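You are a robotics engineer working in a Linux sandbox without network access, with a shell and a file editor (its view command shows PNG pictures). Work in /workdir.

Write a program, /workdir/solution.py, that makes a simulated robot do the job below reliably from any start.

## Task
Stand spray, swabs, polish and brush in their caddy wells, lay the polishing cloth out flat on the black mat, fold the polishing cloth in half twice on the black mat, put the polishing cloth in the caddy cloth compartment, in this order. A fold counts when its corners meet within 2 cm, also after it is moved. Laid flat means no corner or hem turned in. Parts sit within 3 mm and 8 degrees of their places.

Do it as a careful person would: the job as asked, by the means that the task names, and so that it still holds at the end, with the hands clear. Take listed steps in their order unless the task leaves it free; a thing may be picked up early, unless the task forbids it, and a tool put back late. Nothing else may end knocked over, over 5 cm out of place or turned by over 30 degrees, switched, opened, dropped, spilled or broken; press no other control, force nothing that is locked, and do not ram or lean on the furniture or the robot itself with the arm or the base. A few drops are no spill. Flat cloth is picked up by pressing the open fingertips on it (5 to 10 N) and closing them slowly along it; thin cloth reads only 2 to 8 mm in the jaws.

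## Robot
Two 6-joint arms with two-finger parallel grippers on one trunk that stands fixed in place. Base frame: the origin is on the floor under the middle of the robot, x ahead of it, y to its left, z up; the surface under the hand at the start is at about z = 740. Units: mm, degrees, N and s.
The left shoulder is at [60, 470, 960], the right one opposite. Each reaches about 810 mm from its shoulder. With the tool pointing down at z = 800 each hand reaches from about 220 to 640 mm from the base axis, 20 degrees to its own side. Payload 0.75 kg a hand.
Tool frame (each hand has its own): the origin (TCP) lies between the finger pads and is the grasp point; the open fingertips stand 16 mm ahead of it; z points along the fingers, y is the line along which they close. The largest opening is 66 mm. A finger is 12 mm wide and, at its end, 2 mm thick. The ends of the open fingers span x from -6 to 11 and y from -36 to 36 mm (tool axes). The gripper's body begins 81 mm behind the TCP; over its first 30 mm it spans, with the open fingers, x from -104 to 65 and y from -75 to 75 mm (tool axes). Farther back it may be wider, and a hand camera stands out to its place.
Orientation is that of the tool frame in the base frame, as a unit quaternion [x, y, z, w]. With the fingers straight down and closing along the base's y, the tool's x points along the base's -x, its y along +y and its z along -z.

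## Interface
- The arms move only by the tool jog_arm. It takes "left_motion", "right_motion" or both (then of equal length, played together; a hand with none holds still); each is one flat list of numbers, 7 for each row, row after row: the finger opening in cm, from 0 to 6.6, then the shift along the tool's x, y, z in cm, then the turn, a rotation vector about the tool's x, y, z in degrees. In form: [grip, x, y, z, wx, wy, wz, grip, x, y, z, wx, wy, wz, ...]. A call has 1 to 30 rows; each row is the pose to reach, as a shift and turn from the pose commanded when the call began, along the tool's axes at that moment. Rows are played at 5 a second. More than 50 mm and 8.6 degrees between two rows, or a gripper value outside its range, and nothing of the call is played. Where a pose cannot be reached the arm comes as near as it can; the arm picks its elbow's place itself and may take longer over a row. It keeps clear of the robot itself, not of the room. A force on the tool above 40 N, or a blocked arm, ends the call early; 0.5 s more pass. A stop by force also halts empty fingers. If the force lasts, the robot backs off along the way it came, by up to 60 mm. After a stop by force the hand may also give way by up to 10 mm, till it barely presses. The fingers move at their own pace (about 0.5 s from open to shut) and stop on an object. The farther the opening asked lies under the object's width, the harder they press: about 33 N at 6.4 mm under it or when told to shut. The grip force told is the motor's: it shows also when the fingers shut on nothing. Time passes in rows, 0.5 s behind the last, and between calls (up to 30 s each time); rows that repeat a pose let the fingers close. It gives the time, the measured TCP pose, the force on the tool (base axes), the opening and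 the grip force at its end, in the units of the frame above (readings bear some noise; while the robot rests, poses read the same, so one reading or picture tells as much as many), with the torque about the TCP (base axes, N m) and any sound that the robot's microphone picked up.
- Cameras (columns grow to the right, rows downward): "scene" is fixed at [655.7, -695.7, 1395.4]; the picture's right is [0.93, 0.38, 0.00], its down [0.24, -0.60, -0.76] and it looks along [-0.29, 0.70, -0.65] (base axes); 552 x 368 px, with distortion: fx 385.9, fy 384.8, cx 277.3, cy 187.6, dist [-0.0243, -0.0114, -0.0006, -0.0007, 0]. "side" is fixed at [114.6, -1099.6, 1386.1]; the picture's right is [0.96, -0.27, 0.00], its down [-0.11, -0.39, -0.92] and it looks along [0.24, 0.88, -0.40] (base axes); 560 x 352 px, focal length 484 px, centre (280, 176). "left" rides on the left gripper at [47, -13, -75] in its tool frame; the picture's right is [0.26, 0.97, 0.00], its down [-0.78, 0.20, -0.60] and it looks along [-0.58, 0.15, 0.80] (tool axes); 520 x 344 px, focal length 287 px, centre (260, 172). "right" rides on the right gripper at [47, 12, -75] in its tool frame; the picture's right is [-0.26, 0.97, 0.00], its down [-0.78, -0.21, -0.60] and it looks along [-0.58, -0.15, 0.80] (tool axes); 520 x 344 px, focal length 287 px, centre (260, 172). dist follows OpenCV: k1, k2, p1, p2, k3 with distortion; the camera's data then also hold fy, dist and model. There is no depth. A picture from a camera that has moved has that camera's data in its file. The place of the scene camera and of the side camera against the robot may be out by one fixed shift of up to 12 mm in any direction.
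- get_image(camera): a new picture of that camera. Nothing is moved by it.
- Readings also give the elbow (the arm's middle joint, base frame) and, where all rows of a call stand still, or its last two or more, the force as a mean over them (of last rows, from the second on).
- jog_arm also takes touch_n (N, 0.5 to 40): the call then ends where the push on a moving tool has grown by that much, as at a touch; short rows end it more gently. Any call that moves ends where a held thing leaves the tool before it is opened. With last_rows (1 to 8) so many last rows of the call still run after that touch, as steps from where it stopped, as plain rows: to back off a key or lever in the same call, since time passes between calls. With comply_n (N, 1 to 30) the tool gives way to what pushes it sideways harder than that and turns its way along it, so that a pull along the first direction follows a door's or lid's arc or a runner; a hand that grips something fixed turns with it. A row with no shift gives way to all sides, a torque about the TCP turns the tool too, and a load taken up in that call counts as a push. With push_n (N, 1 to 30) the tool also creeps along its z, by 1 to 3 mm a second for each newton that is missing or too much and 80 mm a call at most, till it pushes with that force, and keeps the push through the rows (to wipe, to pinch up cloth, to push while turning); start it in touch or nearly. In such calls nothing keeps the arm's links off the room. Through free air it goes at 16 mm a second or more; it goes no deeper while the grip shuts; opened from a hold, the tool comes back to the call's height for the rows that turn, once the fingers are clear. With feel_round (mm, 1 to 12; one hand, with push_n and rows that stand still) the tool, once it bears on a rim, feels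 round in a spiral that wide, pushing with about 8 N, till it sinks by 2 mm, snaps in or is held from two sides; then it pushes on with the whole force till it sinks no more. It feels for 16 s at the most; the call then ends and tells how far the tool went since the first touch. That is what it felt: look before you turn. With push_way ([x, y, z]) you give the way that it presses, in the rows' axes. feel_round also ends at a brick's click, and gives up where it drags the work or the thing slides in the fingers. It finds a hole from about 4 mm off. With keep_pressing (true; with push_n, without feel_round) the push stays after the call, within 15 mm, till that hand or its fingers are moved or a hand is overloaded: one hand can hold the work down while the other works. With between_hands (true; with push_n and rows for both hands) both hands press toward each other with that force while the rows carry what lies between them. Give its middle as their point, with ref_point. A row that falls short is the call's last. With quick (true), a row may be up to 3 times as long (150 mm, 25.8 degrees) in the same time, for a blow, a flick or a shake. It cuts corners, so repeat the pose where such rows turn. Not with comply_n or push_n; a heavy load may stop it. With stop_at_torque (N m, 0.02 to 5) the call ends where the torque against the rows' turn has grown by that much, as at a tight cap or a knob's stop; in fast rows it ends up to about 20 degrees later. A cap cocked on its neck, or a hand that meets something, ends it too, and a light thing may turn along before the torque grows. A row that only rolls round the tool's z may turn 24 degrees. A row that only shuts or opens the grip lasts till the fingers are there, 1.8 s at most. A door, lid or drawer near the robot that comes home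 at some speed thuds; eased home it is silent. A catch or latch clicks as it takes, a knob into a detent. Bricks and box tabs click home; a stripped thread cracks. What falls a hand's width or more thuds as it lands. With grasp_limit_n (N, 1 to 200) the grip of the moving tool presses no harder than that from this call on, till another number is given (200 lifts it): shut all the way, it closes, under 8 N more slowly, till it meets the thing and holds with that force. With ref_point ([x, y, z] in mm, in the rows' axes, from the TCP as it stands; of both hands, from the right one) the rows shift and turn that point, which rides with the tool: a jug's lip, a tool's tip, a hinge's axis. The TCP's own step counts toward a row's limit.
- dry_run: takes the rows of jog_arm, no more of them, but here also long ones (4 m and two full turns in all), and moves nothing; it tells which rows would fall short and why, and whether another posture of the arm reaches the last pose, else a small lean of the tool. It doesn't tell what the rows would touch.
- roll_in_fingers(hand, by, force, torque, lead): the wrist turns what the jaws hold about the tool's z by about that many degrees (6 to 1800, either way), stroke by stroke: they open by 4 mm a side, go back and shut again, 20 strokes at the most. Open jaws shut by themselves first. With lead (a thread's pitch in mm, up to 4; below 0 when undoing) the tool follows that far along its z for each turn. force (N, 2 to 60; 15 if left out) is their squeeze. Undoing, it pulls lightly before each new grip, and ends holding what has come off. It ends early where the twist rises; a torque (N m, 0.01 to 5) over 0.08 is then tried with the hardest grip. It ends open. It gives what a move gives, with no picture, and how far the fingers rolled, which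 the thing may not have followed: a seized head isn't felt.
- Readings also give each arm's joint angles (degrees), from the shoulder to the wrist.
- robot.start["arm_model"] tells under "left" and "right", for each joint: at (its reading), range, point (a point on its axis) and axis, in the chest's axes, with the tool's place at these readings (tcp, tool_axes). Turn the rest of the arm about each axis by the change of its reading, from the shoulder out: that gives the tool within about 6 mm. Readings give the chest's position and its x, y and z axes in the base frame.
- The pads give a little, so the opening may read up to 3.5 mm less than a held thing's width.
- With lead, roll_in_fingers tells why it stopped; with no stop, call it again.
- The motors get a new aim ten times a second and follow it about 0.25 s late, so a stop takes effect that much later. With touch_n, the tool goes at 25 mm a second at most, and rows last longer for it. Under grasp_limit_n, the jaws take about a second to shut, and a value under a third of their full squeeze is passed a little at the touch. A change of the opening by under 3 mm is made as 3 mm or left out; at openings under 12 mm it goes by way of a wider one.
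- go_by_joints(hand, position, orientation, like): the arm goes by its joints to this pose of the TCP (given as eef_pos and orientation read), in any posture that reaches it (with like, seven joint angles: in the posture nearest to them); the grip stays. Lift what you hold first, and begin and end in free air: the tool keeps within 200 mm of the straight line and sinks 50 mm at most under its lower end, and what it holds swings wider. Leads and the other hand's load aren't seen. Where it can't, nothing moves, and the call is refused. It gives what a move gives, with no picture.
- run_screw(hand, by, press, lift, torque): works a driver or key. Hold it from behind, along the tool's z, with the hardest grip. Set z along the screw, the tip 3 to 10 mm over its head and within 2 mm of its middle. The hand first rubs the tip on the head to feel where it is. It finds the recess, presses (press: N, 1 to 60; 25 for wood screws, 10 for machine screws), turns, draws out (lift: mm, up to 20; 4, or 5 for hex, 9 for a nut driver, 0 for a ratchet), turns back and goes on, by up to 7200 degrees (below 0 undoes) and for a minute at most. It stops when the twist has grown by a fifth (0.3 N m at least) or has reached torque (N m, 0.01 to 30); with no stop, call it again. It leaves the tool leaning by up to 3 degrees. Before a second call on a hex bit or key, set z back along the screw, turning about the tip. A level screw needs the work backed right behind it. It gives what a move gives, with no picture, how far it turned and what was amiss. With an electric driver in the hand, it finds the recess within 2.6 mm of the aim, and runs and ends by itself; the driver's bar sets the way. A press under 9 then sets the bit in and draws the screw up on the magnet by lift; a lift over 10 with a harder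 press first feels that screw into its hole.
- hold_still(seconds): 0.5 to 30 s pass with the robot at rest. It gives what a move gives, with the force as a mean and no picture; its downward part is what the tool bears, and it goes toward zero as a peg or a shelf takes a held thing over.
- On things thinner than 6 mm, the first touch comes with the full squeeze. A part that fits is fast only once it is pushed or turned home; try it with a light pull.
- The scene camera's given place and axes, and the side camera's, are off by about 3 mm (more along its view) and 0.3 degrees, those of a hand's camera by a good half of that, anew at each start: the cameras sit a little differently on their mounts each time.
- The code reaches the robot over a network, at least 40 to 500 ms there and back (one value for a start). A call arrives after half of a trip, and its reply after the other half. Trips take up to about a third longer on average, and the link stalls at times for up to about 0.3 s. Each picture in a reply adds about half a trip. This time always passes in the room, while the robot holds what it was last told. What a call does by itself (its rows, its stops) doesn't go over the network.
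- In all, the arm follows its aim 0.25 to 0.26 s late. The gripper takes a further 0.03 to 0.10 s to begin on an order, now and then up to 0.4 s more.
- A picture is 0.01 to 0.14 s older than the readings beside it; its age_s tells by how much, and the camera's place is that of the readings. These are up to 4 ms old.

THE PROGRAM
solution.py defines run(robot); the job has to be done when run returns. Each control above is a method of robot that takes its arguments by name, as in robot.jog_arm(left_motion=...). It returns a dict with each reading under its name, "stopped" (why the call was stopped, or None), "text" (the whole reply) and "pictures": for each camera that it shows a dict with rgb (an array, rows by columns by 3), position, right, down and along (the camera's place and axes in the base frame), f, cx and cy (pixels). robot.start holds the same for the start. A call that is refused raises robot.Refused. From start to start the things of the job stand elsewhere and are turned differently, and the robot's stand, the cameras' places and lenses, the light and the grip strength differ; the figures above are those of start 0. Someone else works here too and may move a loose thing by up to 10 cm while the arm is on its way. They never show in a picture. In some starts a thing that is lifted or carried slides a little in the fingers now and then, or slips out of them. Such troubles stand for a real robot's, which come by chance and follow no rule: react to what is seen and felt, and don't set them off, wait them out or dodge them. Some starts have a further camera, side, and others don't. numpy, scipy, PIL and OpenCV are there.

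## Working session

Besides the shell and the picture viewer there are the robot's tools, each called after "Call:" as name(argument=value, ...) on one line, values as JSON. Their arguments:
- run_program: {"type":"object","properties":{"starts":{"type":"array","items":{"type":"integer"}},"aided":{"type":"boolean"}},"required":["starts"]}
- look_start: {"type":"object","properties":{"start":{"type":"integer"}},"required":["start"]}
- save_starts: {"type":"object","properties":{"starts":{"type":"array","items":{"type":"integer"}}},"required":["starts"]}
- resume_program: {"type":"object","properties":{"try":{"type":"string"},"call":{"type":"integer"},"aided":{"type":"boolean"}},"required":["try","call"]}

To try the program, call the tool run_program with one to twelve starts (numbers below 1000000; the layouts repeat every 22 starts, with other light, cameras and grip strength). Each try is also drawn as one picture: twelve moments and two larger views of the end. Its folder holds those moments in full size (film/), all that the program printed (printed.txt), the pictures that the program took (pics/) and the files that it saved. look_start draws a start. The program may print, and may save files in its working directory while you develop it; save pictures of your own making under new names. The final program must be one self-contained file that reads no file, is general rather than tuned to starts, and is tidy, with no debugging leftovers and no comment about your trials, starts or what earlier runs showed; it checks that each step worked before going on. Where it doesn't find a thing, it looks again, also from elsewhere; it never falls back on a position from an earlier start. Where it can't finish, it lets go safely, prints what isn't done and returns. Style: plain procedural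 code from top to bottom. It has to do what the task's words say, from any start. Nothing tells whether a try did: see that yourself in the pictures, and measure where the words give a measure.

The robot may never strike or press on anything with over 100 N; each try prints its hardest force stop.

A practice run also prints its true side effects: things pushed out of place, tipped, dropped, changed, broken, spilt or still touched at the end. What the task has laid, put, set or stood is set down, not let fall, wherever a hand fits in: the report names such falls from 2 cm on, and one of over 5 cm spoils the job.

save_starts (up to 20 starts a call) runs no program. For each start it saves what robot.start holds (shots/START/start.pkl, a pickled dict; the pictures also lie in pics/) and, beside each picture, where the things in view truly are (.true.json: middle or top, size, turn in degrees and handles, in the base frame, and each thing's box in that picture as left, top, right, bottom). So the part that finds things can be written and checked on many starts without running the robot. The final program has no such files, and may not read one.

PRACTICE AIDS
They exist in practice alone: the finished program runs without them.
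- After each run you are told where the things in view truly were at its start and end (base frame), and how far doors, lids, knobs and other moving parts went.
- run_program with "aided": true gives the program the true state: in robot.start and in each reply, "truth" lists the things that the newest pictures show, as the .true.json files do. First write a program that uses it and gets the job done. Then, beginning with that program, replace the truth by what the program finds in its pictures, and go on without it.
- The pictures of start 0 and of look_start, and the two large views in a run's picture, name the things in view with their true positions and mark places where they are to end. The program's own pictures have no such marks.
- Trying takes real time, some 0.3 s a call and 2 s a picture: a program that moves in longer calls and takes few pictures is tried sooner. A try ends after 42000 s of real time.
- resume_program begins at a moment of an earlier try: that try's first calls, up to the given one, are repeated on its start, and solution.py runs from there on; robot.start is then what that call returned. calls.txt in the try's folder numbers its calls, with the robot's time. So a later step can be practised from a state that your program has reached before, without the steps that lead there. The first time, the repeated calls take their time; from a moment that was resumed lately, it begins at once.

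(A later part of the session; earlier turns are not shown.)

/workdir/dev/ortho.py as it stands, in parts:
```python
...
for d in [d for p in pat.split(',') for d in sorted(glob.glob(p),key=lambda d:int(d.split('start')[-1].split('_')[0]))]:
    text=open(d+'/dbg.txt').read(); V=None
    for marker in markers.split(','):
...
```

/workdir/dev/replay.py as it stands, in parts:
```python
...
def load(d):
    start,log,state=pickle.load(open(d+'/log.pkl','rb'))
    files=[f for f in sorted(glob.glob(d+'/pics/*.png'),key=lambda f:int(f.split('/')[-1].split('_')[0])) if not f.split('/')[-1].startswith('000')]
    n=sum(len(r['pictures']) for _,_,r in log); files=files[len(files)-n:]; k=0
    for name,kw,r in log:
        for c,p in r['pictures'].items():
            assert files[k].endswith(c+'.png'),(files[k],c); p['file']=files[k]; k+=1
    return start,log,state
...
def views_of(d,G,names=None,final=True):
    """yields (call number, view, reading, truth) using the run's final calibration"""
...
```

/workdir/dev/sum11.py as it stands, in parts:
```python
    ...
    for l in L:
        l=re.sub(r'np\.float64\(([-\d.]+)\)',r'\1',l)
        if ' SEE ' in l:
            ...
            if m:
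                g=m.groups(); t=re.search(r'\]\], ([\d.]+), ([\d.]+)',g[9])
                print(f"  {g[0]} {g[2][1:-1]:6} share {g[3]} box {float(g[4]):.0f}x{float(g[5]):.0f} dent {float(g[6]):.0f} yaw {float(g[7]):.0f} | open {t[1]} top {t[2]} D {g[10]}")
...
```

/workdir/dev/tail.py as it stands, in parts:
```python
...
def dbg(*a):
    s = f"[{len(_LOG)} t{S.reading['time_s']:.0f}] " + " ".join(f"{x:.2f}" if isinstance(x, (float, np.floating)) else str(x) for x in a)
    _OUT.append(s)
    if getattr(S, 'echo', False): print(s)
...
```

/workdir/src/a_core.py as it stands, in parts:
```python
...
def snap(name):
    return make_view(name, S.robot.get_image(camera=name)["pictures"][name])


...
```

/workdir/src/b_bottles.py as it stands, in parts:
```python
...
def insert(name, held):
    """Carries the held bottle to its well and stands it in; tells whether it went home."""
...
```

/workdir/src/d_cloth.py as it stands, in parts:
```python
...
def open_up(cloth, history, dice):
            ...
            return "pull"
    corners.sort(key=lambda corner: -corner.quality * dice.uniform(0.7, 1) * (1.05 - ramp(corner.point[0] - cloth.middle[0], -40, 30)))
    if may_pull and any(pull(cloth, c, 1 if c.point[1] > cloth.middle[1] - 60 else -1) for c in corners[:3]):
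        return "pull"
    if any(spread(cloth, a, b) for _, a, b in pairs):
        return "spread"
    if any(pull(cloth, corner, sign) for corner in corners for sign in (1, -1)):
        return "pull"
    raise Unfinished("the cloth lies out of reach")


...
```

Call:
run_program(starts=[0,1,5,3,2,9,11,12,16,17,19,20], aided=true)

```text
start 0: the program ran to its end; ended at 908 s after 602 calls; force stops 0; side effects: none; picture: runs/020_start0/film.png
truly, at the start (base frame, mm): spray bottle middle [293.0, 143.0, 791.0], turned 93.0 degrees; swab tube middle [340.0, 249.0, 781.0], turned -36.0 degrees; polish bottle middle [308.0, 427.0, 777.0], turned 44.0 degrees; lens brush middle [363.0, 410.0, 780.0], turned -122.0 degrees; polishing cloth middle [544.0, -66.0, 756.0], its own corners [[564.0, 45.0, 741.0], [556.0, -48.0, 741.0], [621.0, -171.0, 745.0], [433.0, -35.0, 741.0]], 31% lying open; black mat top [479.0, -76.0, 740.0], turned -93.0 degrees; caddy cloth compartment top [495.0, 229.0, 744.0], turned -93.0 degrees; disc care caddy middle [497.0, 269.0, 753.0], turned -93.0 degrees
truly, at the end (base frame, mm): spray bottle middle [577.0, 364.0, 795.0], turned 144.0 degrees; swab tube middle [527.0, 367.0, 785.0], turned 0.0 degrees; polish bottle middle [479.0, 369.0, 781.0], turned 53.0 degrees; lens brush middle [434.0, 372.0, 784.0], turned -114.0 degrees; polishing cloth middle [449.0, -127.0, 744.0], its own corners [[463.0, 61.0, 741.0], [634.0, -163.0, 742.0], [401.0, -297.0, 753.0], [308.0, -184.0, 747.0]], 73% lying open; black mat top [479.0, -76.0, 740.0], turned -93.0 degrees; caddy cloth compartment top [495.0, 229.0, 744.0], turned -93.0 degrees; disc care caddy middle [497.0, 269.0, 753.0], turned -93.0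 degrees
)
<run_path>.Unfinished: the cloth is not folded and stowed

start 1: the program ran to its end; ended at 894 s after 645 calls; force stops 0; side effects: none; picture: runs/020_start1/film.png
truly, at the start (base frame, mm): spray bottle middle [348.0, 228.0, 791.0], turned -140.0 degrees; swab tube middle [366.0, 93.0, 781.0], turned 29.0 degrees; polish bottle middle [323.0, 313.0, 777.0], turned 102.0 degrees; lens brush middle [309.0, 402.0, 780.0], turned -59.0 degrees; polishing cloth middle [595.0, -124.0, 753.0], its own corners [[610.0, -9.0, 741.0], [605.0, -108.0, 741.0], [635.0, -265.0, 741.0], [472.0, -119.0, 741.0]], 35% lying open; black mat top [494.0, -73.0, 740.0], turned -94.0 degrees; caddy cloth compartment top [515.0, 232.0, 744.0], turned -94.0 degrees; disc care caddy middle [517.0, 271.0, 753.0], turned -94.0 degrees
truly, at the end (base frame, mm): spray bottle middle [598.0, 365.0, 795.0], turned -104.0 degrees; swab tube middle [548.0, 370.0, 785.0], turned 75.0 degrees; polish bottle middle [500.0, 372.0, 781.0], turned 128.0 degrees; lens brush middle [457.0, 375.0, 784.0], turned -47.0 degrees; polishing cloth middle [533.0, 226.0, 748.0], its own corners [[473.0, 136.0, 754.0], [474.0, 139.0, 754.0], [465.0, 165.0, 747.0], [465.0, 160.0, 745.0]], 27% lying open; black mat top [494.0, -73.0, 740.0], turned -94.0 degrees; caddy cloth compartment top [515.0, 232.0, 744.0], turned -94.0 degrees; disc care caddy middle [518.0, 271.0, 753.0], turned -94.0 degrees

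start 5: the program ran to its end; ended at 833 s after 634 calls; force stops 0; side effects: none; picture: runs/020_start5/film.png
truly, at the start (base frame, mm): spray bottle middle [334.0, 16.0, 791.0], turned 15.0 degrees; swab tube middle [288.0, 275.0, 781.0], turned -70.0 degrees; polish bottle middle [366.0, 105.0, 777.0], turned 125.0 degrees; lens brush middle [316.0, 476.0, 780.0], turned -75.0 degrees; polishing cloth middle [453.0, -148.0, 754.0], its own corners [[407.0, -35.0, 741.0], [458.0, -112.0, 741.0], [595.0, -231.0, 741.0], [347.0, -209.0, 741.0]], 36% lying open; black mat top [413.0, -41.0, 740.0], turned -92.0 degrees; caddy cloth compartment top [422.0, 264.0, 744.0], turned -92.0 degrees; disc care caddy middle [424.0, 304.0, 753.0], turned -92.0 degrees
truly, at the end (base frame, mm): spray bottle middle [500.0, 401.0, 795.0], turned 75.0 degrees; swab tube middle [451.0, 404.0, 785.0], turned -33.0 degrees; polish bottle middle [403.0, 403.0, 781.0], turned 173.0 degrees; lens brush middle [358.0, 405.0, 784.0], turned -79.0 degrees; polishing cloth middle [310.0, 7.0, 749.0], its own corners [[270.0, -138.0, 743.0], [295.0, -58.0, 741.0], [295.0, 89.0, 754.0], [479.0, 29.0, 741.0]], 55% lying open; black mat top [413.0, -41.0, 740.0], turned -92.0 degrees; caddy cloth compartment top [423.0, 264.0, 744.0], turned -92.0 degrees; disc care caddy middle [424.0, 303.0, 753.0], turned -92.0 degrees
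)
<run_path>.Unfinished: the cloth is not folded and stowed

start 3: the program ran to its end; ended at 633 s after 476 calls; force stops 0; side effects: none; picture: runs/020_start3/film.png
truly, at the start (base frame, mm): spray bottle middle [476.0, 131.0, 791.0], turned -110.0 degrees; swab tube middle [308.0, 480.0, 781.0], turned 131.0 degrees; polish bottle middle [293.0, 324.0, 777.0], turned -52.0 degrees; lens brush middle [290.0, 372.0, 780.0], turned -68.0 degrees; polishing cloth middle [533.0, -57.0, 752.0], its own corners [[483.0, 46.0, 741.0], [538.0, -20.0, 741.0], [672.0, -137.0, 741.0], [425.0, -104.0, 743.0]], 38% lying open; black mat top [498.0, -31.0, 740.0], turned -85.0 degrees; caddy cloth compartment top [474.0, 273.0, 744.0], turned -85.0 degrees; disc care caddy middle [471.0, 312.0, 753.0], turned -85.0 degrees
truly, at the end (base frame, mm): spray bottle middle [537.0, 417.0, 795.0], turned -68.0 degrees; swab tube middle [487.0, 414.0, 785.0], turned 132.0 degrees; polish bottle middle [440.0, 410.0, 781.0], turned 36.0 degrees; lens brush middle [394.0, 407.0, 784.0], turned -43.0 degrees; polishing cloth middle [489.0, 271.0, 749.0], its own corners [[467.0, 173.0, 764.0], [430.0, 191.0, 745.0], [395.0, 212.0, 745.0], [465.0, 181.0, 752.0]], 30% lying open; black mat top [498.0, -31.0, 740.0], turned -85.0 degrees; caddy cloth compartment top [474.0, 273.0, 744.0], turned -86.0 degrees; disc care caddy middle [471.0, 312.0, 753.0], turned -86.0 degrees

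start 2: the program ran to its end; ended at 422 s after 343 calls; force stops 0; side effects: none; picture: runs/020_start2/film.png
truly, at the start (base frame, mm): spray bottle middle [320.0, 141.0, 791.0], turned 13.0 degrees; swab tube middle [345.0, 429.0, 781.0], turned -164.0 degrees; polish bottle middle [362.0, 231.0, 777.0], turned -114.0 degrees; lens brush middle [348.0, 370.0, 780.0], turned -121.0 degrees; polishing cloth middle [557.0, -151.0, 754.0], its own corners [[552.0, -34.0, 741.0], [571.0, -123.0, 742.0], [655.0, -274.0, 741.0], [438.0, -162.0, 741.0]], 34% lying open; black mat top [496.0, -123.0, 740.0], turned -96.0 degrees; caddy cloth compartment top [527.0, 181.0, 744.0], turned -96.0 degrees; disc care caddy middle [531.0, 220.0, 753.0], turned -96.0 degrees
truly, at the end (base frame, mm): spray bottle middle [616.0, 311.0, 795.0], turned 59.0 degrees; swab tube middle [566.0, 317.0, 785.0], turned -109.0 degrees; polish bottle middle [518.0, 321.0, 781.0], turned -81.0 degrees; lens brush middle [473.0, 326.0, 784.0], turned -107.0 degrees; polishing cloth middle [426.0, -105.0, 741.0], its own corners [[594.0, 22.0, 741.0], [547.0, -262.0, 742.0], [258.0, -234.0, 741.0], [301.0, 53.0, 743.0]], 97% lying open; black mat top [496.0, -123.0, 740.0], turned -96.0 degrees; caddy cloth compartment top [527.0, 180.0, 744.0], turned -96.0 degrees; disc care caddy middle [531.0, 220.0, 753.0], turned -96.0 degrees
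 not found")
<run_path>.Unfinished: the cloth was not found

start 9: the program ran to its end; ended at 1036 s after 627 calls; force stops 0; side effects: none; picture: runs/020_start9/film.png
truly, at the start (base frame, mm): spray bottle middle [327.0, 120.0, 791.0], turned 142.0 degrees; swab tube middle [288.0, 260.0, 781.0], turned 54.0 degrees; polish bottle middle [360.0, 430.0, 777.0], turned 46.0 degrees; lens brush middle [336.0, 306.0, 780.0], turned -128.0 degrees; polishing cloth middle [576.0, -143.0, 752.0], its own corners [[578.0, -27.0, 741.0], [567.0, -126.0, 741.0], [633.0, -312.0, 741.0], [455.0, -129.0, 741.0]], 40% lying open; black mat top [474.0, -100.0, 740.0], turned -93.0 degrees; caddy cloth compartment top [488.0, 205.0, 744.0], turned -93.0 degrees; disc care caddy middle [490.0, 244.0, 753.0], turned -93.0 degrees
truly, at the end (base frame, mm): spray bottle middle [569.0, 340.0, 795.0], turned -169.0 degrees; swab tube middle [518.0, 344.0, 785.0], turned 53.0 degrees; polish bottle middle [472.0, 346.0, 781.0], turned 51.0 degrees; lens brush middle [426.0, 347.0, 784.0], turned -101.0 degrees; polishing cloth middle [361.0, -78.0, 748.0], its own corners [[326.0, -261.0, 741.0], [456.0, -146.0, 767.0], [335.0, 69.0, 745.0], [484.0, -24.0, 741.0]], 44% lying open; black mat top [474.0, -100.0, 740.0], turned -93.0 degrees; caddy cloth compartment top [488.0, 205.0, 744.0], turned -93.0 degrees; disc care caddy middle [490.0, 244.0, 753.0], turned -93.0 degrees
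)
<run_path>.Unfinished: the cloth is not folded and stowed

start 11: the program ran to its end; ended at 443 s after 370 calls; force stops 0; side effects: none; picture: runs/020_start11/film.png
truly, at the start (base frame, mm): spray bottle middle [332.0, 174.0, 791.0], turned 32.0 degrees; swab tube middle [333.0, 430.0, 781.0], turned -113.0 degrees; polish bottle middle [333.0, 301.0, 777.0], turned -166.0 degrees; lens brush middle [298.0, 376.0, 780.0], turned -84.0 degrees; polishing cloth middle [520.0, -192.0, 753.0], its own corners [[526.0, -79.0, 741.0], [533.0, -176.0, 741.0], [573.0, -352.0, 741.0], [392.0, -190.0, 741.0]], 37% lying open; black mat top [471.0, -85.0, 740.0], turned -93.0 degrees; caddy cloth compartment top [489.0, 220.0, 744.0], turned -93.0 degrees; disc care caddy middle [492.0, 260.0, 753.0], turned -93.0 degrees
truly, at the end (base frame, mm): spray bottle middle [572.0, 354.0, 795.0], turned 76.0 degrees; swab tube middle [523.0, 358.0, 785.0], turned -137.0 degrees; polish bottle middle [474.0, 360.0, 781.0], turned -136.0 degrees; lens brush middle [430.0, 363.0, 784.0], turned -64.0 degrees; polishing cloth middle [400.0, -62.0, 742.0], its own corners [[552.0, 82.0, 741.0], [529.0, -206.0, 743.0], [241.0, -195.0, 742.0], [314.0, 44.0, 741.0]], 89% lying open; black mat top [471.0, -85.0, 740.0], turned -93.0 degrees; caddy cloth compartment top [490.0, 220.0, 744.0], turned -93.0 degrees; disc care caddy middle [492.0, 260.0, 753.0], turned -93.0 degrees
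 not found")
<run_path>.Unfinished: the cloth was not found

start 12: the program ran to its end; ended at 910 s after 554 calls; force stops 0; side effects: none; picture: runs/020_start12/film.png
truly, at the start (base frame, mm): spray bottle middle [338.0, 296.0, 791.0], turned -32.0 degrees; swab tube middle [366.0, -94.0, 781.0], turned -118.0 degrees; polish bottle middle [346.0, 166.0, 777.0], turned 159.0 degrees; lens brush middle [361.0, 237.0, 780.0], turned -106.0 degrees; polishing cloth middle [467.0, -124.0, 755.0], its own corners [[441.0, -15.0, 741.0], [472.0, -101.0, 741.0], [580.0, -206.0, 741.0], [351.0, -170.0, 741.0]], 32% lying open; black mat top [471.0, -124.0, 740.0], turned -97.0 degrees; caddy cloth compartment top [508.0, 179.0, 744.0], turned -97.0 degrees; disc care caddy middle [513.0, 219.0, 753.0], turned -97.0 degrees
truly, at the end (base frame, mm): spray bottle middle [599.0, 308.0, 795.0], turned 3.0 degrees; swab tube middle [550.0, 315.0, 785.0], turned -64.0 degrees; polish bottle middle [502.0, 321.0, 781.0], turned -147.0 degrees; lens brush middle [457.0, 327.0, 784.0], turned -76.0 degrees; polishing cloth middle [523.0, 167.0, 750.0], its own corners [[475.0, 85.0, 754.0], [468.0, 98.0, 763.0], [440.0, 104.0, 747.0], [448.0, 102.0, 747.0]], 27% lying open; black mat top [471.0, -124.0, 740.0], turned -97.0 degrees; caddy cloth compartment top [508.0, 180.0, 744.0], turned -97.0 degrees; disc care caddy middle [513.0, 219.0, 753.0], turned -97.0 degrees

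start 16: the program ran to its end; ended at 551 s after 401 calls; force stops 0; side effects: none; picture: runs/020_start16/film.png
truly, at the start (base frame, mm): spray bottle middle [330.0, 233.0, 791.0], turned 69.0 degrees; swab tube middle [329.0, 68.0, 781.0], turned -58.0 degrees; polish bottle middle [317.0, 324.0, 777.0], turned 139.0 degrees; lens brush middle [268.0, 302.0, 780.0], turned -93.0 degrees; polishing cloth middle [500.0, -26.0, 756.0], its own corners [[456.0, 73.0, 741.0], [500.0, -6.0, 741.0], [612.0, -134.0, 741.0], [393.0, -34.0, 741.0]], 33% lying open; black mat top [504.0, -48.0, 740.0], turned -87.0 degrees; caddy cloth compartment top [487.0, 257.0, 744.0], turned -87.0 degrees; disc care caddy middle [485.0, 297.0, 753.0], turned -87.0 degrees
truly, at the end (base frame, mm): spray bottle middle [554.0, 400.0, 795.0], turned 113.0 degrees; swab tube middle [503.0, 398.0, 785.0], turned -8.0 degrees; polish bottle middle [456.0, 395.0, 781.0], turned 127.0 degrees; lens brush middle [411.0, 392.0, 784.0], turned -51.0 degrees; polishing cloth middle [439.0, -51.0, 742.0], its own corners [[524.0, 143.0, 741.0], [621.0, -136.0, 741.0], [357.0, -238.0, 741.0], [256.0, 27.0, 747.0]], 98% lying open; black mat top [504.0, -48.0, 740.0], turned -87.0 degrees; caddy cloth compartment top [487.0, 257.0, 744.0], turned -87.0 degrees; disc care caddy middle [485.0, 296.0, 753.0], turned -87.0 degrees
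 not found")
<run_path>.Unfinished: the cloth was not found

start 17: the program ran to its end; ended at 658 s after 531 calls; force stops 0; side effects: none; picture: runs/020_start17/film.png
truly, at the start (base frame, mm): spray bottle middle [335.0, 394.0, 791.0], turned -92.0 degrees; swab tube middle [291.0, 144.0, 781.0], turned 20.0 degrees; polish bottle middle [377.0, 21.0, 777.0], turned -98.0 degrees; lens brush middle [301.0, 232.0, 780.0], turned -96.0 degrees; polishing cloth middle [498.0, -131.0, 754.0], its own corners [[500.0, -20.0, 741.0], [517.0, -117.0, 741.0], [577.0, -278.0, 741.0], [370.0, -124.0, 741.0]], 38% lying open; black mat top [475.0, -112.0, 740.0], turned -93.0 degrees; caddy cloth compartment top [493.0, 193.0, 744.0], turned -93.0 degrees; disc care caddy middle [496.0, 232.0, 753.0], turned -93.0 degrees
truly, at the end (base frame, mm): spray bottle middle [576.0, 327.0, 795.0], turned -80.0 degrees; swab tube middle [526.0, 330.0, 785.0], turned 71.0 degrees; polish bottle middle [478.0, 333.0, 781.0], turned -47.0 degrees; lens brush middle [434.0, 336.0, 784.0], turned -55.0 degrees; polishing cloth middle [402.0, -37.0, 747.0], its own corners [[389.0, -125.0, 741.0], [376.0, -138.0, 744.0], [375.0, -135.0, 741.0], [357.0, -122.0, 741.0]], 26% lying open; black mat top [475.0, -112.0, 740.0], turned -93.0 degrees; caddy cloth compartment top [494.0, 193.0, 744.0], turned -93.0 degrees; disc care caddy middle [496.0, 232.0, 753.0], turned -93.0 degrees

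start 19: the program ran to its end; ended at 732 s after 540 calls; force stops 0; side effects: none; picture: runs/020_start19/film.png
truly, at the start (base frame, mm): spray bottle middle [314.0, 316.0, 791.0], turned 150.0 degrees; swab tube middle [447.0, 64.0, 781.0], turned 145.0 degrees; polish bottle middle [337.0, 265.0, 777.0], turned 172.0 degrees; lens brush middle [419.0, 439.0, 780.0], turned -75.0 degrees; polishing cloth middle [475.0, -132.0, 755.0], its own corners [[468.0, -16.0, 741.0], [494.0, -99.0, 741.0], [571.0, -256.0, 741.0], [387.0, -138.0, 741.0]], 35% lying open; black mat top [463.0, -87.0, 740.0], turned -95.0 degrees; caddy cloth compartment top [491.0, 217.0, 744.0], turned -95.0 degrees; disc care caddy middle [494.0, 257.0, 753.0], turned -95.0 degrees
truly, at the end (base frame, mm): spray bottle middle [577.0, 348.0, 795.0], turned -160.0 degrees; swab tube middle [529.0, 353.0, 785.0], turned -174.0 degrees; polish bottle middle [481.0, 358.0, 781.0], turned -156.0 degrees; lens brush middle [435.0, 363.0, 784.0], turned -81.0 degrees; polishing cloth middle [304.0, -36.0, 747.0], its own corners [[301.0, 76.0, 741.0], [299.0, 44.0, 752.0], [318.0, -220.0, 741.0], [425.0, -23.0, 773.0]], 48% lying open; black mat top [463.0, -87.0, 740.0], turned -95.0 degrees; caddy cloth compartment top [491.0, 217.0, 744.0], turned -95.0 degrees; disc care caddy middle [495.0, 256.0, 753.0], turned -95.0 degrees
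)
<run_path>.Unfinished: the cloth is not folded and stowed

start 20: the program ran to its end; ended at 734 s after 609 calls; force stops 0; side effects: none; picture: runs/020_start20/film.png
truly, at the start (base frame, mm): spray bottle middle [323.0, 125.0, 791.0], turned -116.0 degrees; swab tube middle [433.0, 429.0, 781.0], turned 98.0 degrees; polish bottle middle [324.0, 452.0, 777.0], turned -38.0 degrees; lens brush middle [312.0, 247.0, 780.0], turned -62.0 degrees; polishing cloth middle [507.0, -162.0, 754.0], its own corners [[504.0, -54.0, 741.0], [521.0, -135.0, 741.0], [581.0, -305.0, 741.0], [434.0, -156.0, 741.0]], 34% lying open; black mat top [488.0, -94.0, 740.0], turned -92.0 degrees; caddy cloth compartment top [501.0, 211.0, 744.0], turned -92.0 degrees; disc care caddy middle [502.0, 250.0, 753.0], turned -92.0 degrees
truly, at the end (base frame, mm): spray bottle middle [581.0, 346.0, 795.0], turned -64.0 degrees; swab tube middle [532.0, 349.0, 785.0], turned 102.0 degrees; polish bottle middle [484.0, 351.0, 781.0], turned -36.0 degrees; lens brush middle [438.0, 353.0, 784.0], turned -20.0 degrees; polishing cloth middle [503.0, -84.0, 742.0], its own corners [[608.0, 89.0, 741.0], [682.0, -189.0, 741.0], [402.0, -246.0, 749.0], [356.0, 7.0, 741.0]], 95% lying open; black mat top [488.0, -94.0, 740.0], turned -92.0 degrees; caddy cloth compartment top [501.0, 211.0, 744.0], turned -92.0 degrees; disc care caddy middle [503.0, 250.0, 753.0], turned -92.0 degrees
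)
<run_path>.Unfinished: the cloth is not folded and stowed
```

```bash
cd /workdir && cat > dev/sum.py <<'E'
"""sum.py rundirs: one line per cloth step"""
import sys,re
for d in sys.argv[1:]:
    L=open(d+'/dbg.txt').read().split('\n'); out=''
    v=[l[l.index('{'):].replace("'",'').replace(': ','=').replace(', ',',') for l in L if 'variant' in l]
    out=f"== {d[5:]} {v[0] if v else ''} {L[-2]}"; on=False
    for l in L:
        l=re.sub(r'np\.float64\(([-\d.]+)\)',r'\1',l); l=re.sub(r"\('D', ([^)]*)\)",lambda m:'D'+m[1].replace(' ',''),l)
        if ' SEE ' in l:
            on=True
            m=re.match(r"\[(\d+) t(\d+)\] SEE \[(.*?)\] (\S+) (\S+) (\S+) (\S+) (\S+) (\[.*?\]) (.*) D(.*)",l)
            if m:
                g=m.groups(); t=re.search(r'\]\], ([\d.]+), ([\d.]+)',g[9])
                out+=f"\n {g[0]} {g[2][1:-1]:6} s{g[3]} {float(g[4]):.0f}x{float(g[5]):.0f} d{float(g[6]):.0f} top{float(t[2])-740:.0f} D{g[10]} |"
            else: out+='\n ?'+l[:100]
        elif on and '] ' in l:
            w=l[l.index(']')+2:].strip()
            if w.startswith('REPLY'):
                w='LOST'+re.search(r'\((\w)',w)[1] if 'held thing left' in w else 'OOR' if 'out of reach' in w else w[6:50]
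                if not out.endswith(w+';'): out+=' '+w+';'
            elif w.split()[0] in ('shut','thick','TRY','ridge','pinched')+tuple(__import__('os').environ.get('X','').split()) or (w.startswith('shifts') and 'None' in w):
                out+=' '+w.replace(', ',',').replace('  ',' ')[:70]+';'
    print(out)
E
python3 dev/sum.py runs/020_start{1,3,12,17,2,11,16} | sed 's/ pinched/ p/g; s/ shut//g' | cut -c1-330
```

```text
== 020_start1 {iron=8,iron_by=25,two=(None,5,38,12),stow=(drag,38,4,45)} real 2428
 206        s0.34 194x285 d79 top40 D176,159,99,218,257,133 | [2.4]; p [2.4];
 243 pull   s0.72 297x296 d49 top48 D288,217,142,295,315,330 | [1.4,1.4]; p [1.2,1.2];
 305 spread s0.84 300x300 d38 top8 D297,288,289,291,420,404 | [1.6]; p [1.6];
 341 pull   s0.66 292x297 d21 top28 D295,163,291,296,361,372 | [2.2]; p [2.2];
 377 pull   s0.71 254x304 d65 top27 D235,186,294,225,366,295 | [2.2,2.4]; p [2.2,2.2];
 428 spread s0.98 304x298 d7 top14 D280,291,289,292,419,395 |
 471 iron   s0.96 300x299 d4 top7 D295,292,297,294,411,421 | [2.4,2.2]; p [2.2,2.2];
 515 fold1  s0.49 153x305 d16 top21 D8,21,297,298,306,290 | TRY 0 2.20 [2.8,2.0] D7,27,267,274,281,260; TRY 1 2.20 [2.8,2.8] D9,30,255,271,271,255; TRY 2 2.20 [2.8,2.2] D10,28,231,243,246,229; TRY 3 2.20 [2.8,2.4] D19,25,223,240,236,229; p [2.8,2.2];
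 600 fold2  s0.25 154x164 d6 top30 D20,27,45,32,39,50 | [3.4]; p [3.4];
 645 stow   s0.27 155x162 d14 top30 D26,28,3,5,30,24 |
== 020_start3 {iron=0,iron_by=0,two=(0,4,38,12),stow=(drag,25,0,38)} real 1681
 214        s0.38 196x274 d25 top45 D160,177,85,249,263,140 | [2.5,2.2]; p [2.5,2.2];
 265 spread s0.94 297x306 d5 top21 D294,287,290,283,418,398 |
 305 draw   s0.98 300x301 d7 top7 D294,290,290,295,420,407 | [1.5,1.8]; p [1.5,1.8];
 350 fold1  s0.51 153x313 d18 top20 D15,21,292,292,308,276 | ridge 2.00 D15,22,293,293,309,277; TRY 0 1.80 [2.0,2.5] D13,24,267,272,285,253; TRY 1 1.80 [2.0,2.2] D9,26,266,278,287,257; TRY 2 1.80 [2.0,3.0] D12,35,242,263,271,235; p [2.0,3.0];
 434 fold2  s0.30 182x174 d28 top26 D13,41,40,78,82,37 | [2.2]; p [2.2];
 476 stow   s0.30 191x163 d26 top30 D14,40,45,76,84,37 |
== 020_start12 {iron=0,iron_by=0,two=(None,10,42,12),stow=(drag,25,4,38)} real 2371
 218        s0.32 218x238 d214 top43 D179,150,91,231,236,139 | [2.6]; p [2.6];
 255 pull   s0.47 213x283 d29 top42 D141,185,81,287,248,198 | [1.3,0.0]; p [34.1,34.6];
 287 spread s0.49 217x288 d25 top42 D146,192,82,291,254,203 | [1.6,1.3]; p [1.4,0.8];
 348 spread s0.87 296x298 d7 top10 D296,283,289,291,421,399 |
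 388 draw   s0.97 298x304 d8 top10 D294,283,292,291,420,401 | [2.4,2.2]; p [2.4,2.2];
 433 fold1  s0.50 153x311 d14 top14 D25,15,292,294,303,283 | LOSTl; thick 8.50; TRY 0 2.20 [1.9,8.5] D25,16,256,259,267,247; thick 7.70; TRY 1 2.20 [1.9,7.7] D25,18,252,260,266,245; TRY 2 2.20 [1.9,3.8] D18,22,229,261,249,241; p [1.9,3.8];
 511 fold2  s0.26 172x150 d17 top30 D30,32,18,10,39,23 | [2.2]; p [2.2];
 554 stow   s0.27 174x158 d20 top32 D32,32,17,8,40,25 |
== 020_start17 {iron=8,iron_by=25,two=(50,3,48,12),stow=(drag,25,0,38)} real 1770
 215        s0.37 204x283 d22 top44 D166,171,98,258,269,147 | [2.6]; p [2.5];
 252 pull   s0.60 259x296 d20 top37 D207,200,97,295,268,261 | [2.3,1.8]; p [2.2,1.8];
 304 spread s0.94 292x301 d15 top8 D296,284,290,295,420,403 |
 344 draw   s0.99 302x303 d4 top7 D294,288,288,295,419,405 |
 387 iron   s0.95 293x314 d4 top6 D289,285,294,291,398,421 | [2.0,1.8]; p [2.0,1.8];
 431 fold1  s0.47 151x303 d6 top13 D6,5,296,297,295,298 | ridge 3.20 D6,6,272,274,272,275; thick 6.90; TRY 0 1.80 [3.2,6.9] D13,5,229,237,229,238; TRY 1 1.80 [3.2,2.9] D18,6,242,253,242,253; p [3.2,2.9];
 504 fold2  s0.26 161x158 d15 top34 D32,4,18,22,17,25 | [0.0]; p [38.5];
 531 stow   s0.26 160x160 d15 top34 D32,4,18,22,17,25 |
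== 020_start2 {iron=4,iron_by=15,two=(25,3,44,12),stow=(drag,38,4,45)} real 862
 211        s0.32 188x270 d447 top44 D171,172,91,244,261,138 | [2.6]; p [2.6];
 248 pull   s0.61 263x295 d28 top38 D233,205,86,294,274,264 | [5.5,2.2]; p [5.2,2.2];
 310 spread s0.11 235x88 d5 top10 D294,290,287,290,422,399 | shifts {'right': None};
== 020_start11 {iron=4,iron_by=30,two=(None,10,42,12),stow=(drag,25,0,38)} real 959
 217        s0.34 245x224 d68 top44 D174,180,97,242,277,141 | [2.8]; p [2.5];
 254 pull   s0.74 280x296 d55 top36 D212,215,142,295,297,294 | [2.5,2.2]; p [2.5,2.2];
 316 spread s0.49 286x260 d17 top13 D277,289,287,292,419,391 | [3.5]; p [2.0];
== 020_start16 {iron=4,iron_by=15,two=(50,3,48,12),stow=(hang,25,4,0)} real 1168
 217        s0.32 170x273 d145 top45 D124,170,90,240,259,110 | [2.8]; p [2.6];
 254 pull   s0.47 244x272 d44 top45 D180,175,89,289,263,197 | [1.1,2.2]; p [1.1,2.2];
 306 spread s0.97 301x303 d11 top13 D297,267,293,293,411,403 |
 346 draw   s0.10 148x148 d72 top9 D295,283,289,294,417,404 | [2.0]; p [2.0];
```

```bash
cd /workdir && python3 dev/sum.py runs/020_start{0,5,9,19,20} | sed 's/ pinched/ p/g; s/ shut//g' | cut -c1-130
```

```text
== 020_start0 {iron=4,iron_by=15,two=(None,5,38,12),stow=(drag,25,4,38)} real 2031
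 214        s0.30 201x255 d116 top49 D153,139,93,232,223,123 | [2.7]; p [2.7];
 250 pull   s0.61 286x296 d53 top43 D275,204,96,297,295,273 | [2.3,1.3]; LOSTr; p [2.3,0.2];
 280 spread s0.62 282x296 d37 top41 D289,205,122,293,321,276 | [1.9]; p [1.7];
 316 pull   s0.60 292x268 d26 top35 D289,205,168,257,365,247 | [1.9]; p [1.9];
 351 pull   s0.49 204x284 d74 top50 D35,213,210,269,263,240 | [2.3,2.1]; p [2.1,2.1];
 403 spread s0.97 300x298 d11 top12 D293,264,286,288,397,402 |
 443 draw   s0.90 302x300 d7 top13 D291,280,279,289,401,405 |
 483 draw   s0.87 302x300 d6 top13 D292,279,284,290,403,406 | [2.1]; p [2.1];
 518 pull   s0.98 301x297 d12 top12 D285,275,290,285,398,405 |
 549 draw   s0.99 303x301 d11 top13 D291,280,285,290,402,408 | [0.6]; p [33.6];
 577 pull   s0.99 302x297 d10 top12 D289,280,289,283,402,405 | [1.9]; p [1.9];
== 020_start5 {iron=4,iron_by=30,two=(0,4,38,12),stow=(hang,25,4,0)} real 2355
 214        s0.34 201x279 d403 top43 D184,181,92,248,271,147 | [2.2]; p [2.1];
 249 pull   s0.49 255x264 d76 top38 D212,198,127,226,322,173 | [2.9]; p [2.1];
 286 pull   s0.44 267x246 d63 top43 D241,170,90,245,257,188 | [2.2,4.6]; p [2.2,2.0];
 338 spread s0.45 213x313 d36 top25 D245,158,267,229,111,315 | [3.6]; p [2.2];
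 373 pull   s0.36 206x244 d74 top36 D241,112,221,228,113,240 | OOR; [1.3]; p [0.9];
 408 pull   s0.28 204x164 d61 top36 D206,112,219,148,111,125 | [4.2,2.5]; p [3.7,2.5]; LOSTr;
 460 spread s0.87 297x294 d39 top32 D273,219,240,250,395,288 | [2.1]; p [2.1];
 495 pull   s0.74 298x291 d43 top38 D274,200,193,246,384,211 | OOR; thick [23.6]; [0.0]; OOR; p [34.0];
 524 pull   s0.74 298x291 d43 top38 D274,204,189,246,384,212 | [2.8,2.3]; p [2.6,2.2];
 576 spread s0.72 296x296 d21 top25 D288,250,144,282,393,232 | [2.0]; p [1.6];
 612 pull   s0.59 224x293 d49 top25 D287,145,144,201,283,231 | [2.4]; p [2.3];
== 020_start9 {iron=8,iron_by=25,two=(25,3,44,12),stow=(hang,25,4,0)} real 2669
 213        s0.39 192x300 d44 top43 D159,197,99,255,290,112 | [2.7]; p [2.7];
 251 pull   s0.68 297x297 d58 top47 D280,193,111,295,302,266 | [2.0,2.3]; p [2.0,2.0]; LOSTl;
 303 spread s0.43 347x161 d31 top39 D108,287,13,211,296,96 | [2.3]; p [2.3];
 340 pull   s0.45 154x400 d68 top23 D211,288,116,208,394,95 | [0.0]; p [33.9];
 379 pull   s0.42 146x402 d30 top27 D211,287,128,212,400,84 | shifts {'left': array([0.4,0.9]),'right': None};
 395 spread s0.44 150x404 d48 top27 D211,287,128,212,400,84 | [2.3]; p [2.3];
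 433 pull   s0.35 305x152 d60 top24 D233,224,143,151,343,92 | [0.4]; p [33.5];
 462 pull   s0.35 305x153 d49 top21 D236,221,144,148,339,94 | [2.3,2.7]; p [2.3,2.7];
 514 spread s0.32 138x321 d12 top30 D273,180,137,61,297,143 | [2.3]; p [2.3];
 550 pull   s0.34 142x316 d35 top36 D274,169,145,54,286,141 | [2.0]; p [2.0];
 587 pull   s0.32 142x307 d31 top39 D275,167,150,50,285,141 | LOSTl; [3.1,0.8]; p [3.1,0.8];
== 020_start19 {iron=4,iron_by=30,two=(0,7,42,12),stow=(drag,25,4,38)} real 1812
 211        s0.34 182x270 d30 top44 D146,174,86,218,261,113 | shifts {'right': None};
 226 pull   s0.34 184x267 d82 top44 D146,174,86,218,261,113 | shifts {'right': None};
 241 pull   s0.34 184x267 d82 top44 D146,174,86,218,261,113 | [2.5,2.0]; p [2.4,1.9];
 293 spread s0.45 209x334 d28 top34 D202,249,278,202,335,96 | [2.5]; p [2.5];
 329 pull   s0.39 221x281 d47 top36 D119,255,204,203,265,100 | [0.6,1.6]; p [34.0,34.0];
 361 spread s0.40 223x295 d33 top32 D124,262,206,210,280,100 | [2.6]; p [2.6];
 399 pull   s0.24 128x266 d50 top41 D116,242,102,191,295,57 | shifts {'right': None};
 414 pull   s0.24 126x264 d47 top41 D116,242,102,191,295,57 | [5.9,0.8]; p [2.5,0.8];
 465 spread s0.52 224x293 d12 top32 D194,280,30,229,302,176 | [1.9]; p [1.8];
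 500 pull   s0.35 202x249 d28 top33 D164,281,34,228,306,152 | [5.6]; p [3.2];
 537 pull   s0.40 217x251 d50 top33 D161,264,33,226,296,144 | shifts {'left': None,'right': array([-0.1,-5. ])};
== 020_start20 {iron=0,iron_by=0,two=(0,7,42,12),stow=(drag,38,4,45)} real 1749
 209        s0.31 172x275 d60 top41 D123,180,82,209,262,89 | [2.0]; p [2.0];
 246 pull   s0.62 256x285 d55 top38 D182,222,83,261,265,235 | [2.2,1.8]; p [2.2,1.8];
 298 spread s0.87 299x304 d9 top22 D199,286,287,292,416,328 |
 339 draw   s0.95 305x302 d30 top13 D253,289,286,270,417,356 | [1.8]; p [1.8];
 375 pull   s0.98 304x299 d27 top10 D259,290,288,266,416,361 |
 406 draw   s0.99 302x302 d26 top11 D257,290,294,270,418,365 | [2.0]; p [1.5];
 442 pull   s0.82 296x295 d27 top29 D256,259,294,213,387,329 | [2.0,2.4]; p [2.0,2.4];
 495 spread s0.79 288x299 d32 top24 D182,287,294,222,371,305 |
 526 draw   s0.93 292x301 d32 top22 D244,287,294,236,390,355 |
 557 draw   s0.93 297x299 d36 top13 D255,288,270,246,387,360 | [2.4]; p [2.4];
 592 pull   s0.92 291x300 d29 top15 D241,287,289,244,387,359 |
```

```bash
cd /workdir
cat > dev/t_see.py <<'E'
import sys,re,cv2,numpy as np
sys.path.insert(0,'/workdir/dev'); from replay import *
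G={'dbg':lambda *a:0}; exec(open('/workdir/src/a_core.py').read()+open('/workdir/src/c_see.py').read(),G)
rows=[]
for a in sys.argv[1:]:
    d,n=a.split(':'); V=[v for v in views_of(d,G,('left','right')) if v[0]<=int(n)][-4:]
    rows.append(np.hstack([np.where((G['cloth_colour'](v)>0.5)[...,None]&((np.indices(v.free.shape).sum(0)%12<2)[...,None]),[0,0,255],v.rgb[...,::-1]*(0.6+0.4*v.free[...,None])) for _,v,_,_ in V]))
im=np.vstack(rows).clip(0,255).astype(np.uint8); cv2.imwrite('view/a.png',cv2.resize(im,None,fx=0.66,fy=0.66,interpolation=cv2.INTER_AREA))
E
python3 dev/t_see.py runs/020_start2:310 runs/020_start16:346 runs/020_start1:305
```

```text
(no output)
```

View /workdir/view/a.png

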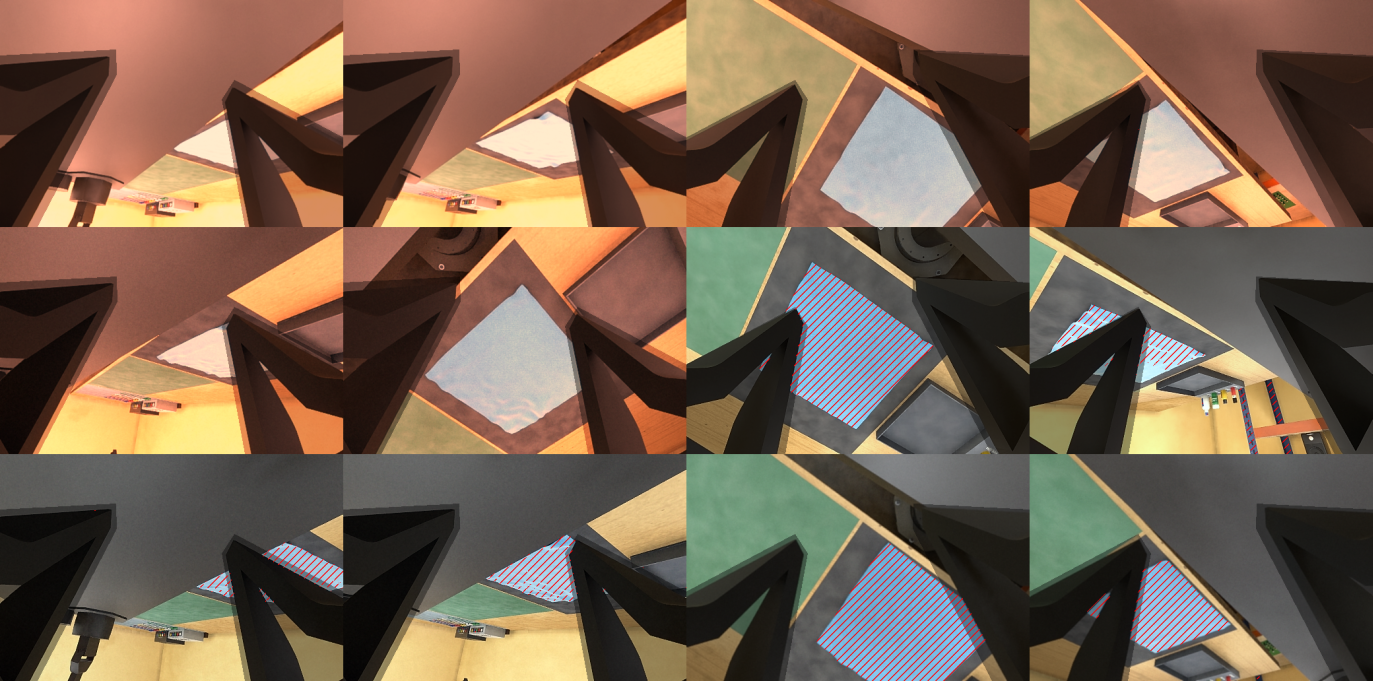

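```bash
cd /workdir
cat > dev/near.py <<'E'
"""near.py out cols crop scale cam rundir:marker ... : picture of that camera taken last before each marker line"""
import sys,re,cv2,numpy as np
sys.path.insert(0,'/workdir/dev'); from replay import *
out,cols,crop,scale,cam=sys.argv[1:6]; x0,y0,x1,y1=map(int,crop.split(',')); tiles=[]
for a in sys.argv[6:]:
    d,marker=a.split(':'); _,log,_=load(d)
    for m in re.finditer(r'\[(\d+) t\d+\] (%s)(.*)'%marker,open(d+'/dbg.txt').read()):
        f=[r['pictures'][cam]['file'] for _,_,r in log[:int(m[1])] if cam in r['pictures']][-1]
        im=cv2.imread(f).astype(np.float32)[y0:y1,x0:x1]; b,g,r=np.moveaxis(im,-1,0); k=((b-r)>25)&(b>90); L=cv2.GaussianBlur(im.mean(2),(0,0),0.8)
        if k.sum()>100: e=np.clip(175+(L-np.median(L[k]))*2.5,30,255); im=np.where(k[...,None],np.stack([e,e*0.9,e*0.7],-1),im)
        im=cv2.resize(im.astype(np.uint8),None,fx=float(scale),fy=float(scale),interpolation=cv2.INTER_CUBIC if float(scale)>1 else cv2.INTER_AREA)
        cv2.putText(im,d.split('start')[-1]+' '+(m[2]+m[3])[:24],(4,14),0,0.45,(0,255,255),1); tiles.append(im)
cols=int(cols); tiles+=[tiles[0]*0]*(-len(tiles)%cols)
cv2.imwrite(out,np.vstack([np.hstack(tiles[i:i+cols]) for i in range(0,len(tiles),cols)]))
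E
python3 dev/near.py view/a.png 5 110,30,420,290 0.95 right 'runs/020_start17:ridge|TRY' 'runs/020_start3:ridge|TRY' 'runs/020_start12:TRY' 'runs/020_start1:TRY'; python3 dev/near.py view/b.png 7 170,160,310,270 1.5 scene 'runs/020_start17:ridge|TRY' 'runs/020_start3:ridge|TRY' 'runs/020_start12:TRY' 'runs/020_start1:TRY'; python3 -c "
import cv2,numpy as np
a=cv2.imread('view/a.png'); b=cv2.imread('view/b.png'); b=cv2.resize(b,(a.shape[1],b.shape[0])); cv2.imwrite('view/a.png',np.vstack([a,b]))"; X='lifted hang lay' python3 dev/sum.py runs/020_start{1,3,12,17} | grep 'fold1\|iron  ' | sed 's/.*; p \[[^]]*\];//' | cut -c1-300
```

```text
 471 iron   s0.96 300x299 d4 top7 D295,292,297,294,411,421 | shut [2.4,2.2]; pinched [2.2,2.2]; lifted [2.2,2.2] D5,27,294,292,290,297; hang [2.2,2.2] D2,22,292,292,293,292; lay [2.2,2.2] D16,37,297,298,310,286; lay [2.2,2.0] D9,21,298,298,307,289;
 515 fold1  s0.49 153x305 d16 top21 D8,21,297,298,306,290 | TRY 0 2.20 [2.8,2.0] D7,27,267,274,281,260; TRY 1 2.20 [2.8,2.8] D9,30,255,271,271,255; TRY 2 2.20 [2.8,2.2] D10,28,231,243,246,229; TRY 3 2.20 [2.8,2.4] D19,25,223,240,236,229; pinched [2.8,2.2]; lifted [2.8,2.2] D17,41,45,17,13,56; hang [
 350 fold1  s0.51 153x313 d18 top20 D15,21,292,292,308,276 | ridge 2.00 D15,22,293,293,309,277; TRY 0 1.80 [2.0,2.5] D13,24,267,272,285,253; TRY 1 1.80 [2.0,2.2] D9,26,266,278,287,257; TRY 2 1.80 [2.0,3.0] D12,35,242,263,271,235; pinched [2.0,3.0]; lifted [2.0,3.0] D12,40,33,73,73,33; hang [2.0,2.8]
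 433 fold1  s0.50 153x311 d14 top14 D25,15,292,294,303,283 | LOSTl; thick 8.50; TRY 0 2.20 [1.9,8.5] D25,16,256,259,267,247; thick 7.70; TRY 1 2.20 [1.9,7.7] D25,18,252,260,266,245; TRY 2 2.20 [1.9,3.8] D18,22,229,261,249,241; pinched [1.9,3.8]; lifted [1.9,3.8] D25,38,31,24,24,50; hang [1.8,3.7] D2
 387 iron   s0.95 293x314 d4 top6 D289,285,294,291,398,421 | shut [2.0,1.8]; pinched [2.0,1.8]; lifted [2.0,1.8] D23,13,292,295,290,297; hang [2.0,1.8] D21,8,293,295,291,298; lay [2.0,1.8] D11,11,296,298,296,299; lay [2.0,1.7] D6,6,296,297,295,299;
 431 fold1  s0.47 151x303 d6 top13 D6,5,296,297,295,298 | ridge 3.20 D6,6,272,274,272,275; thick 6.90; TRY 0 1.80 [3.2,6.9] D13,5,229,237,229,238; TRY 1 1.80 [3.2,2.9] D18,6,242,253,242,253; pinched [3.2,2.9]; lifted [3.2,2.9] D22,14,30,28,19,43; hang [3.2,2.7] D23,15,35,31,24,47; lay [3.2,2.7] D20,
```

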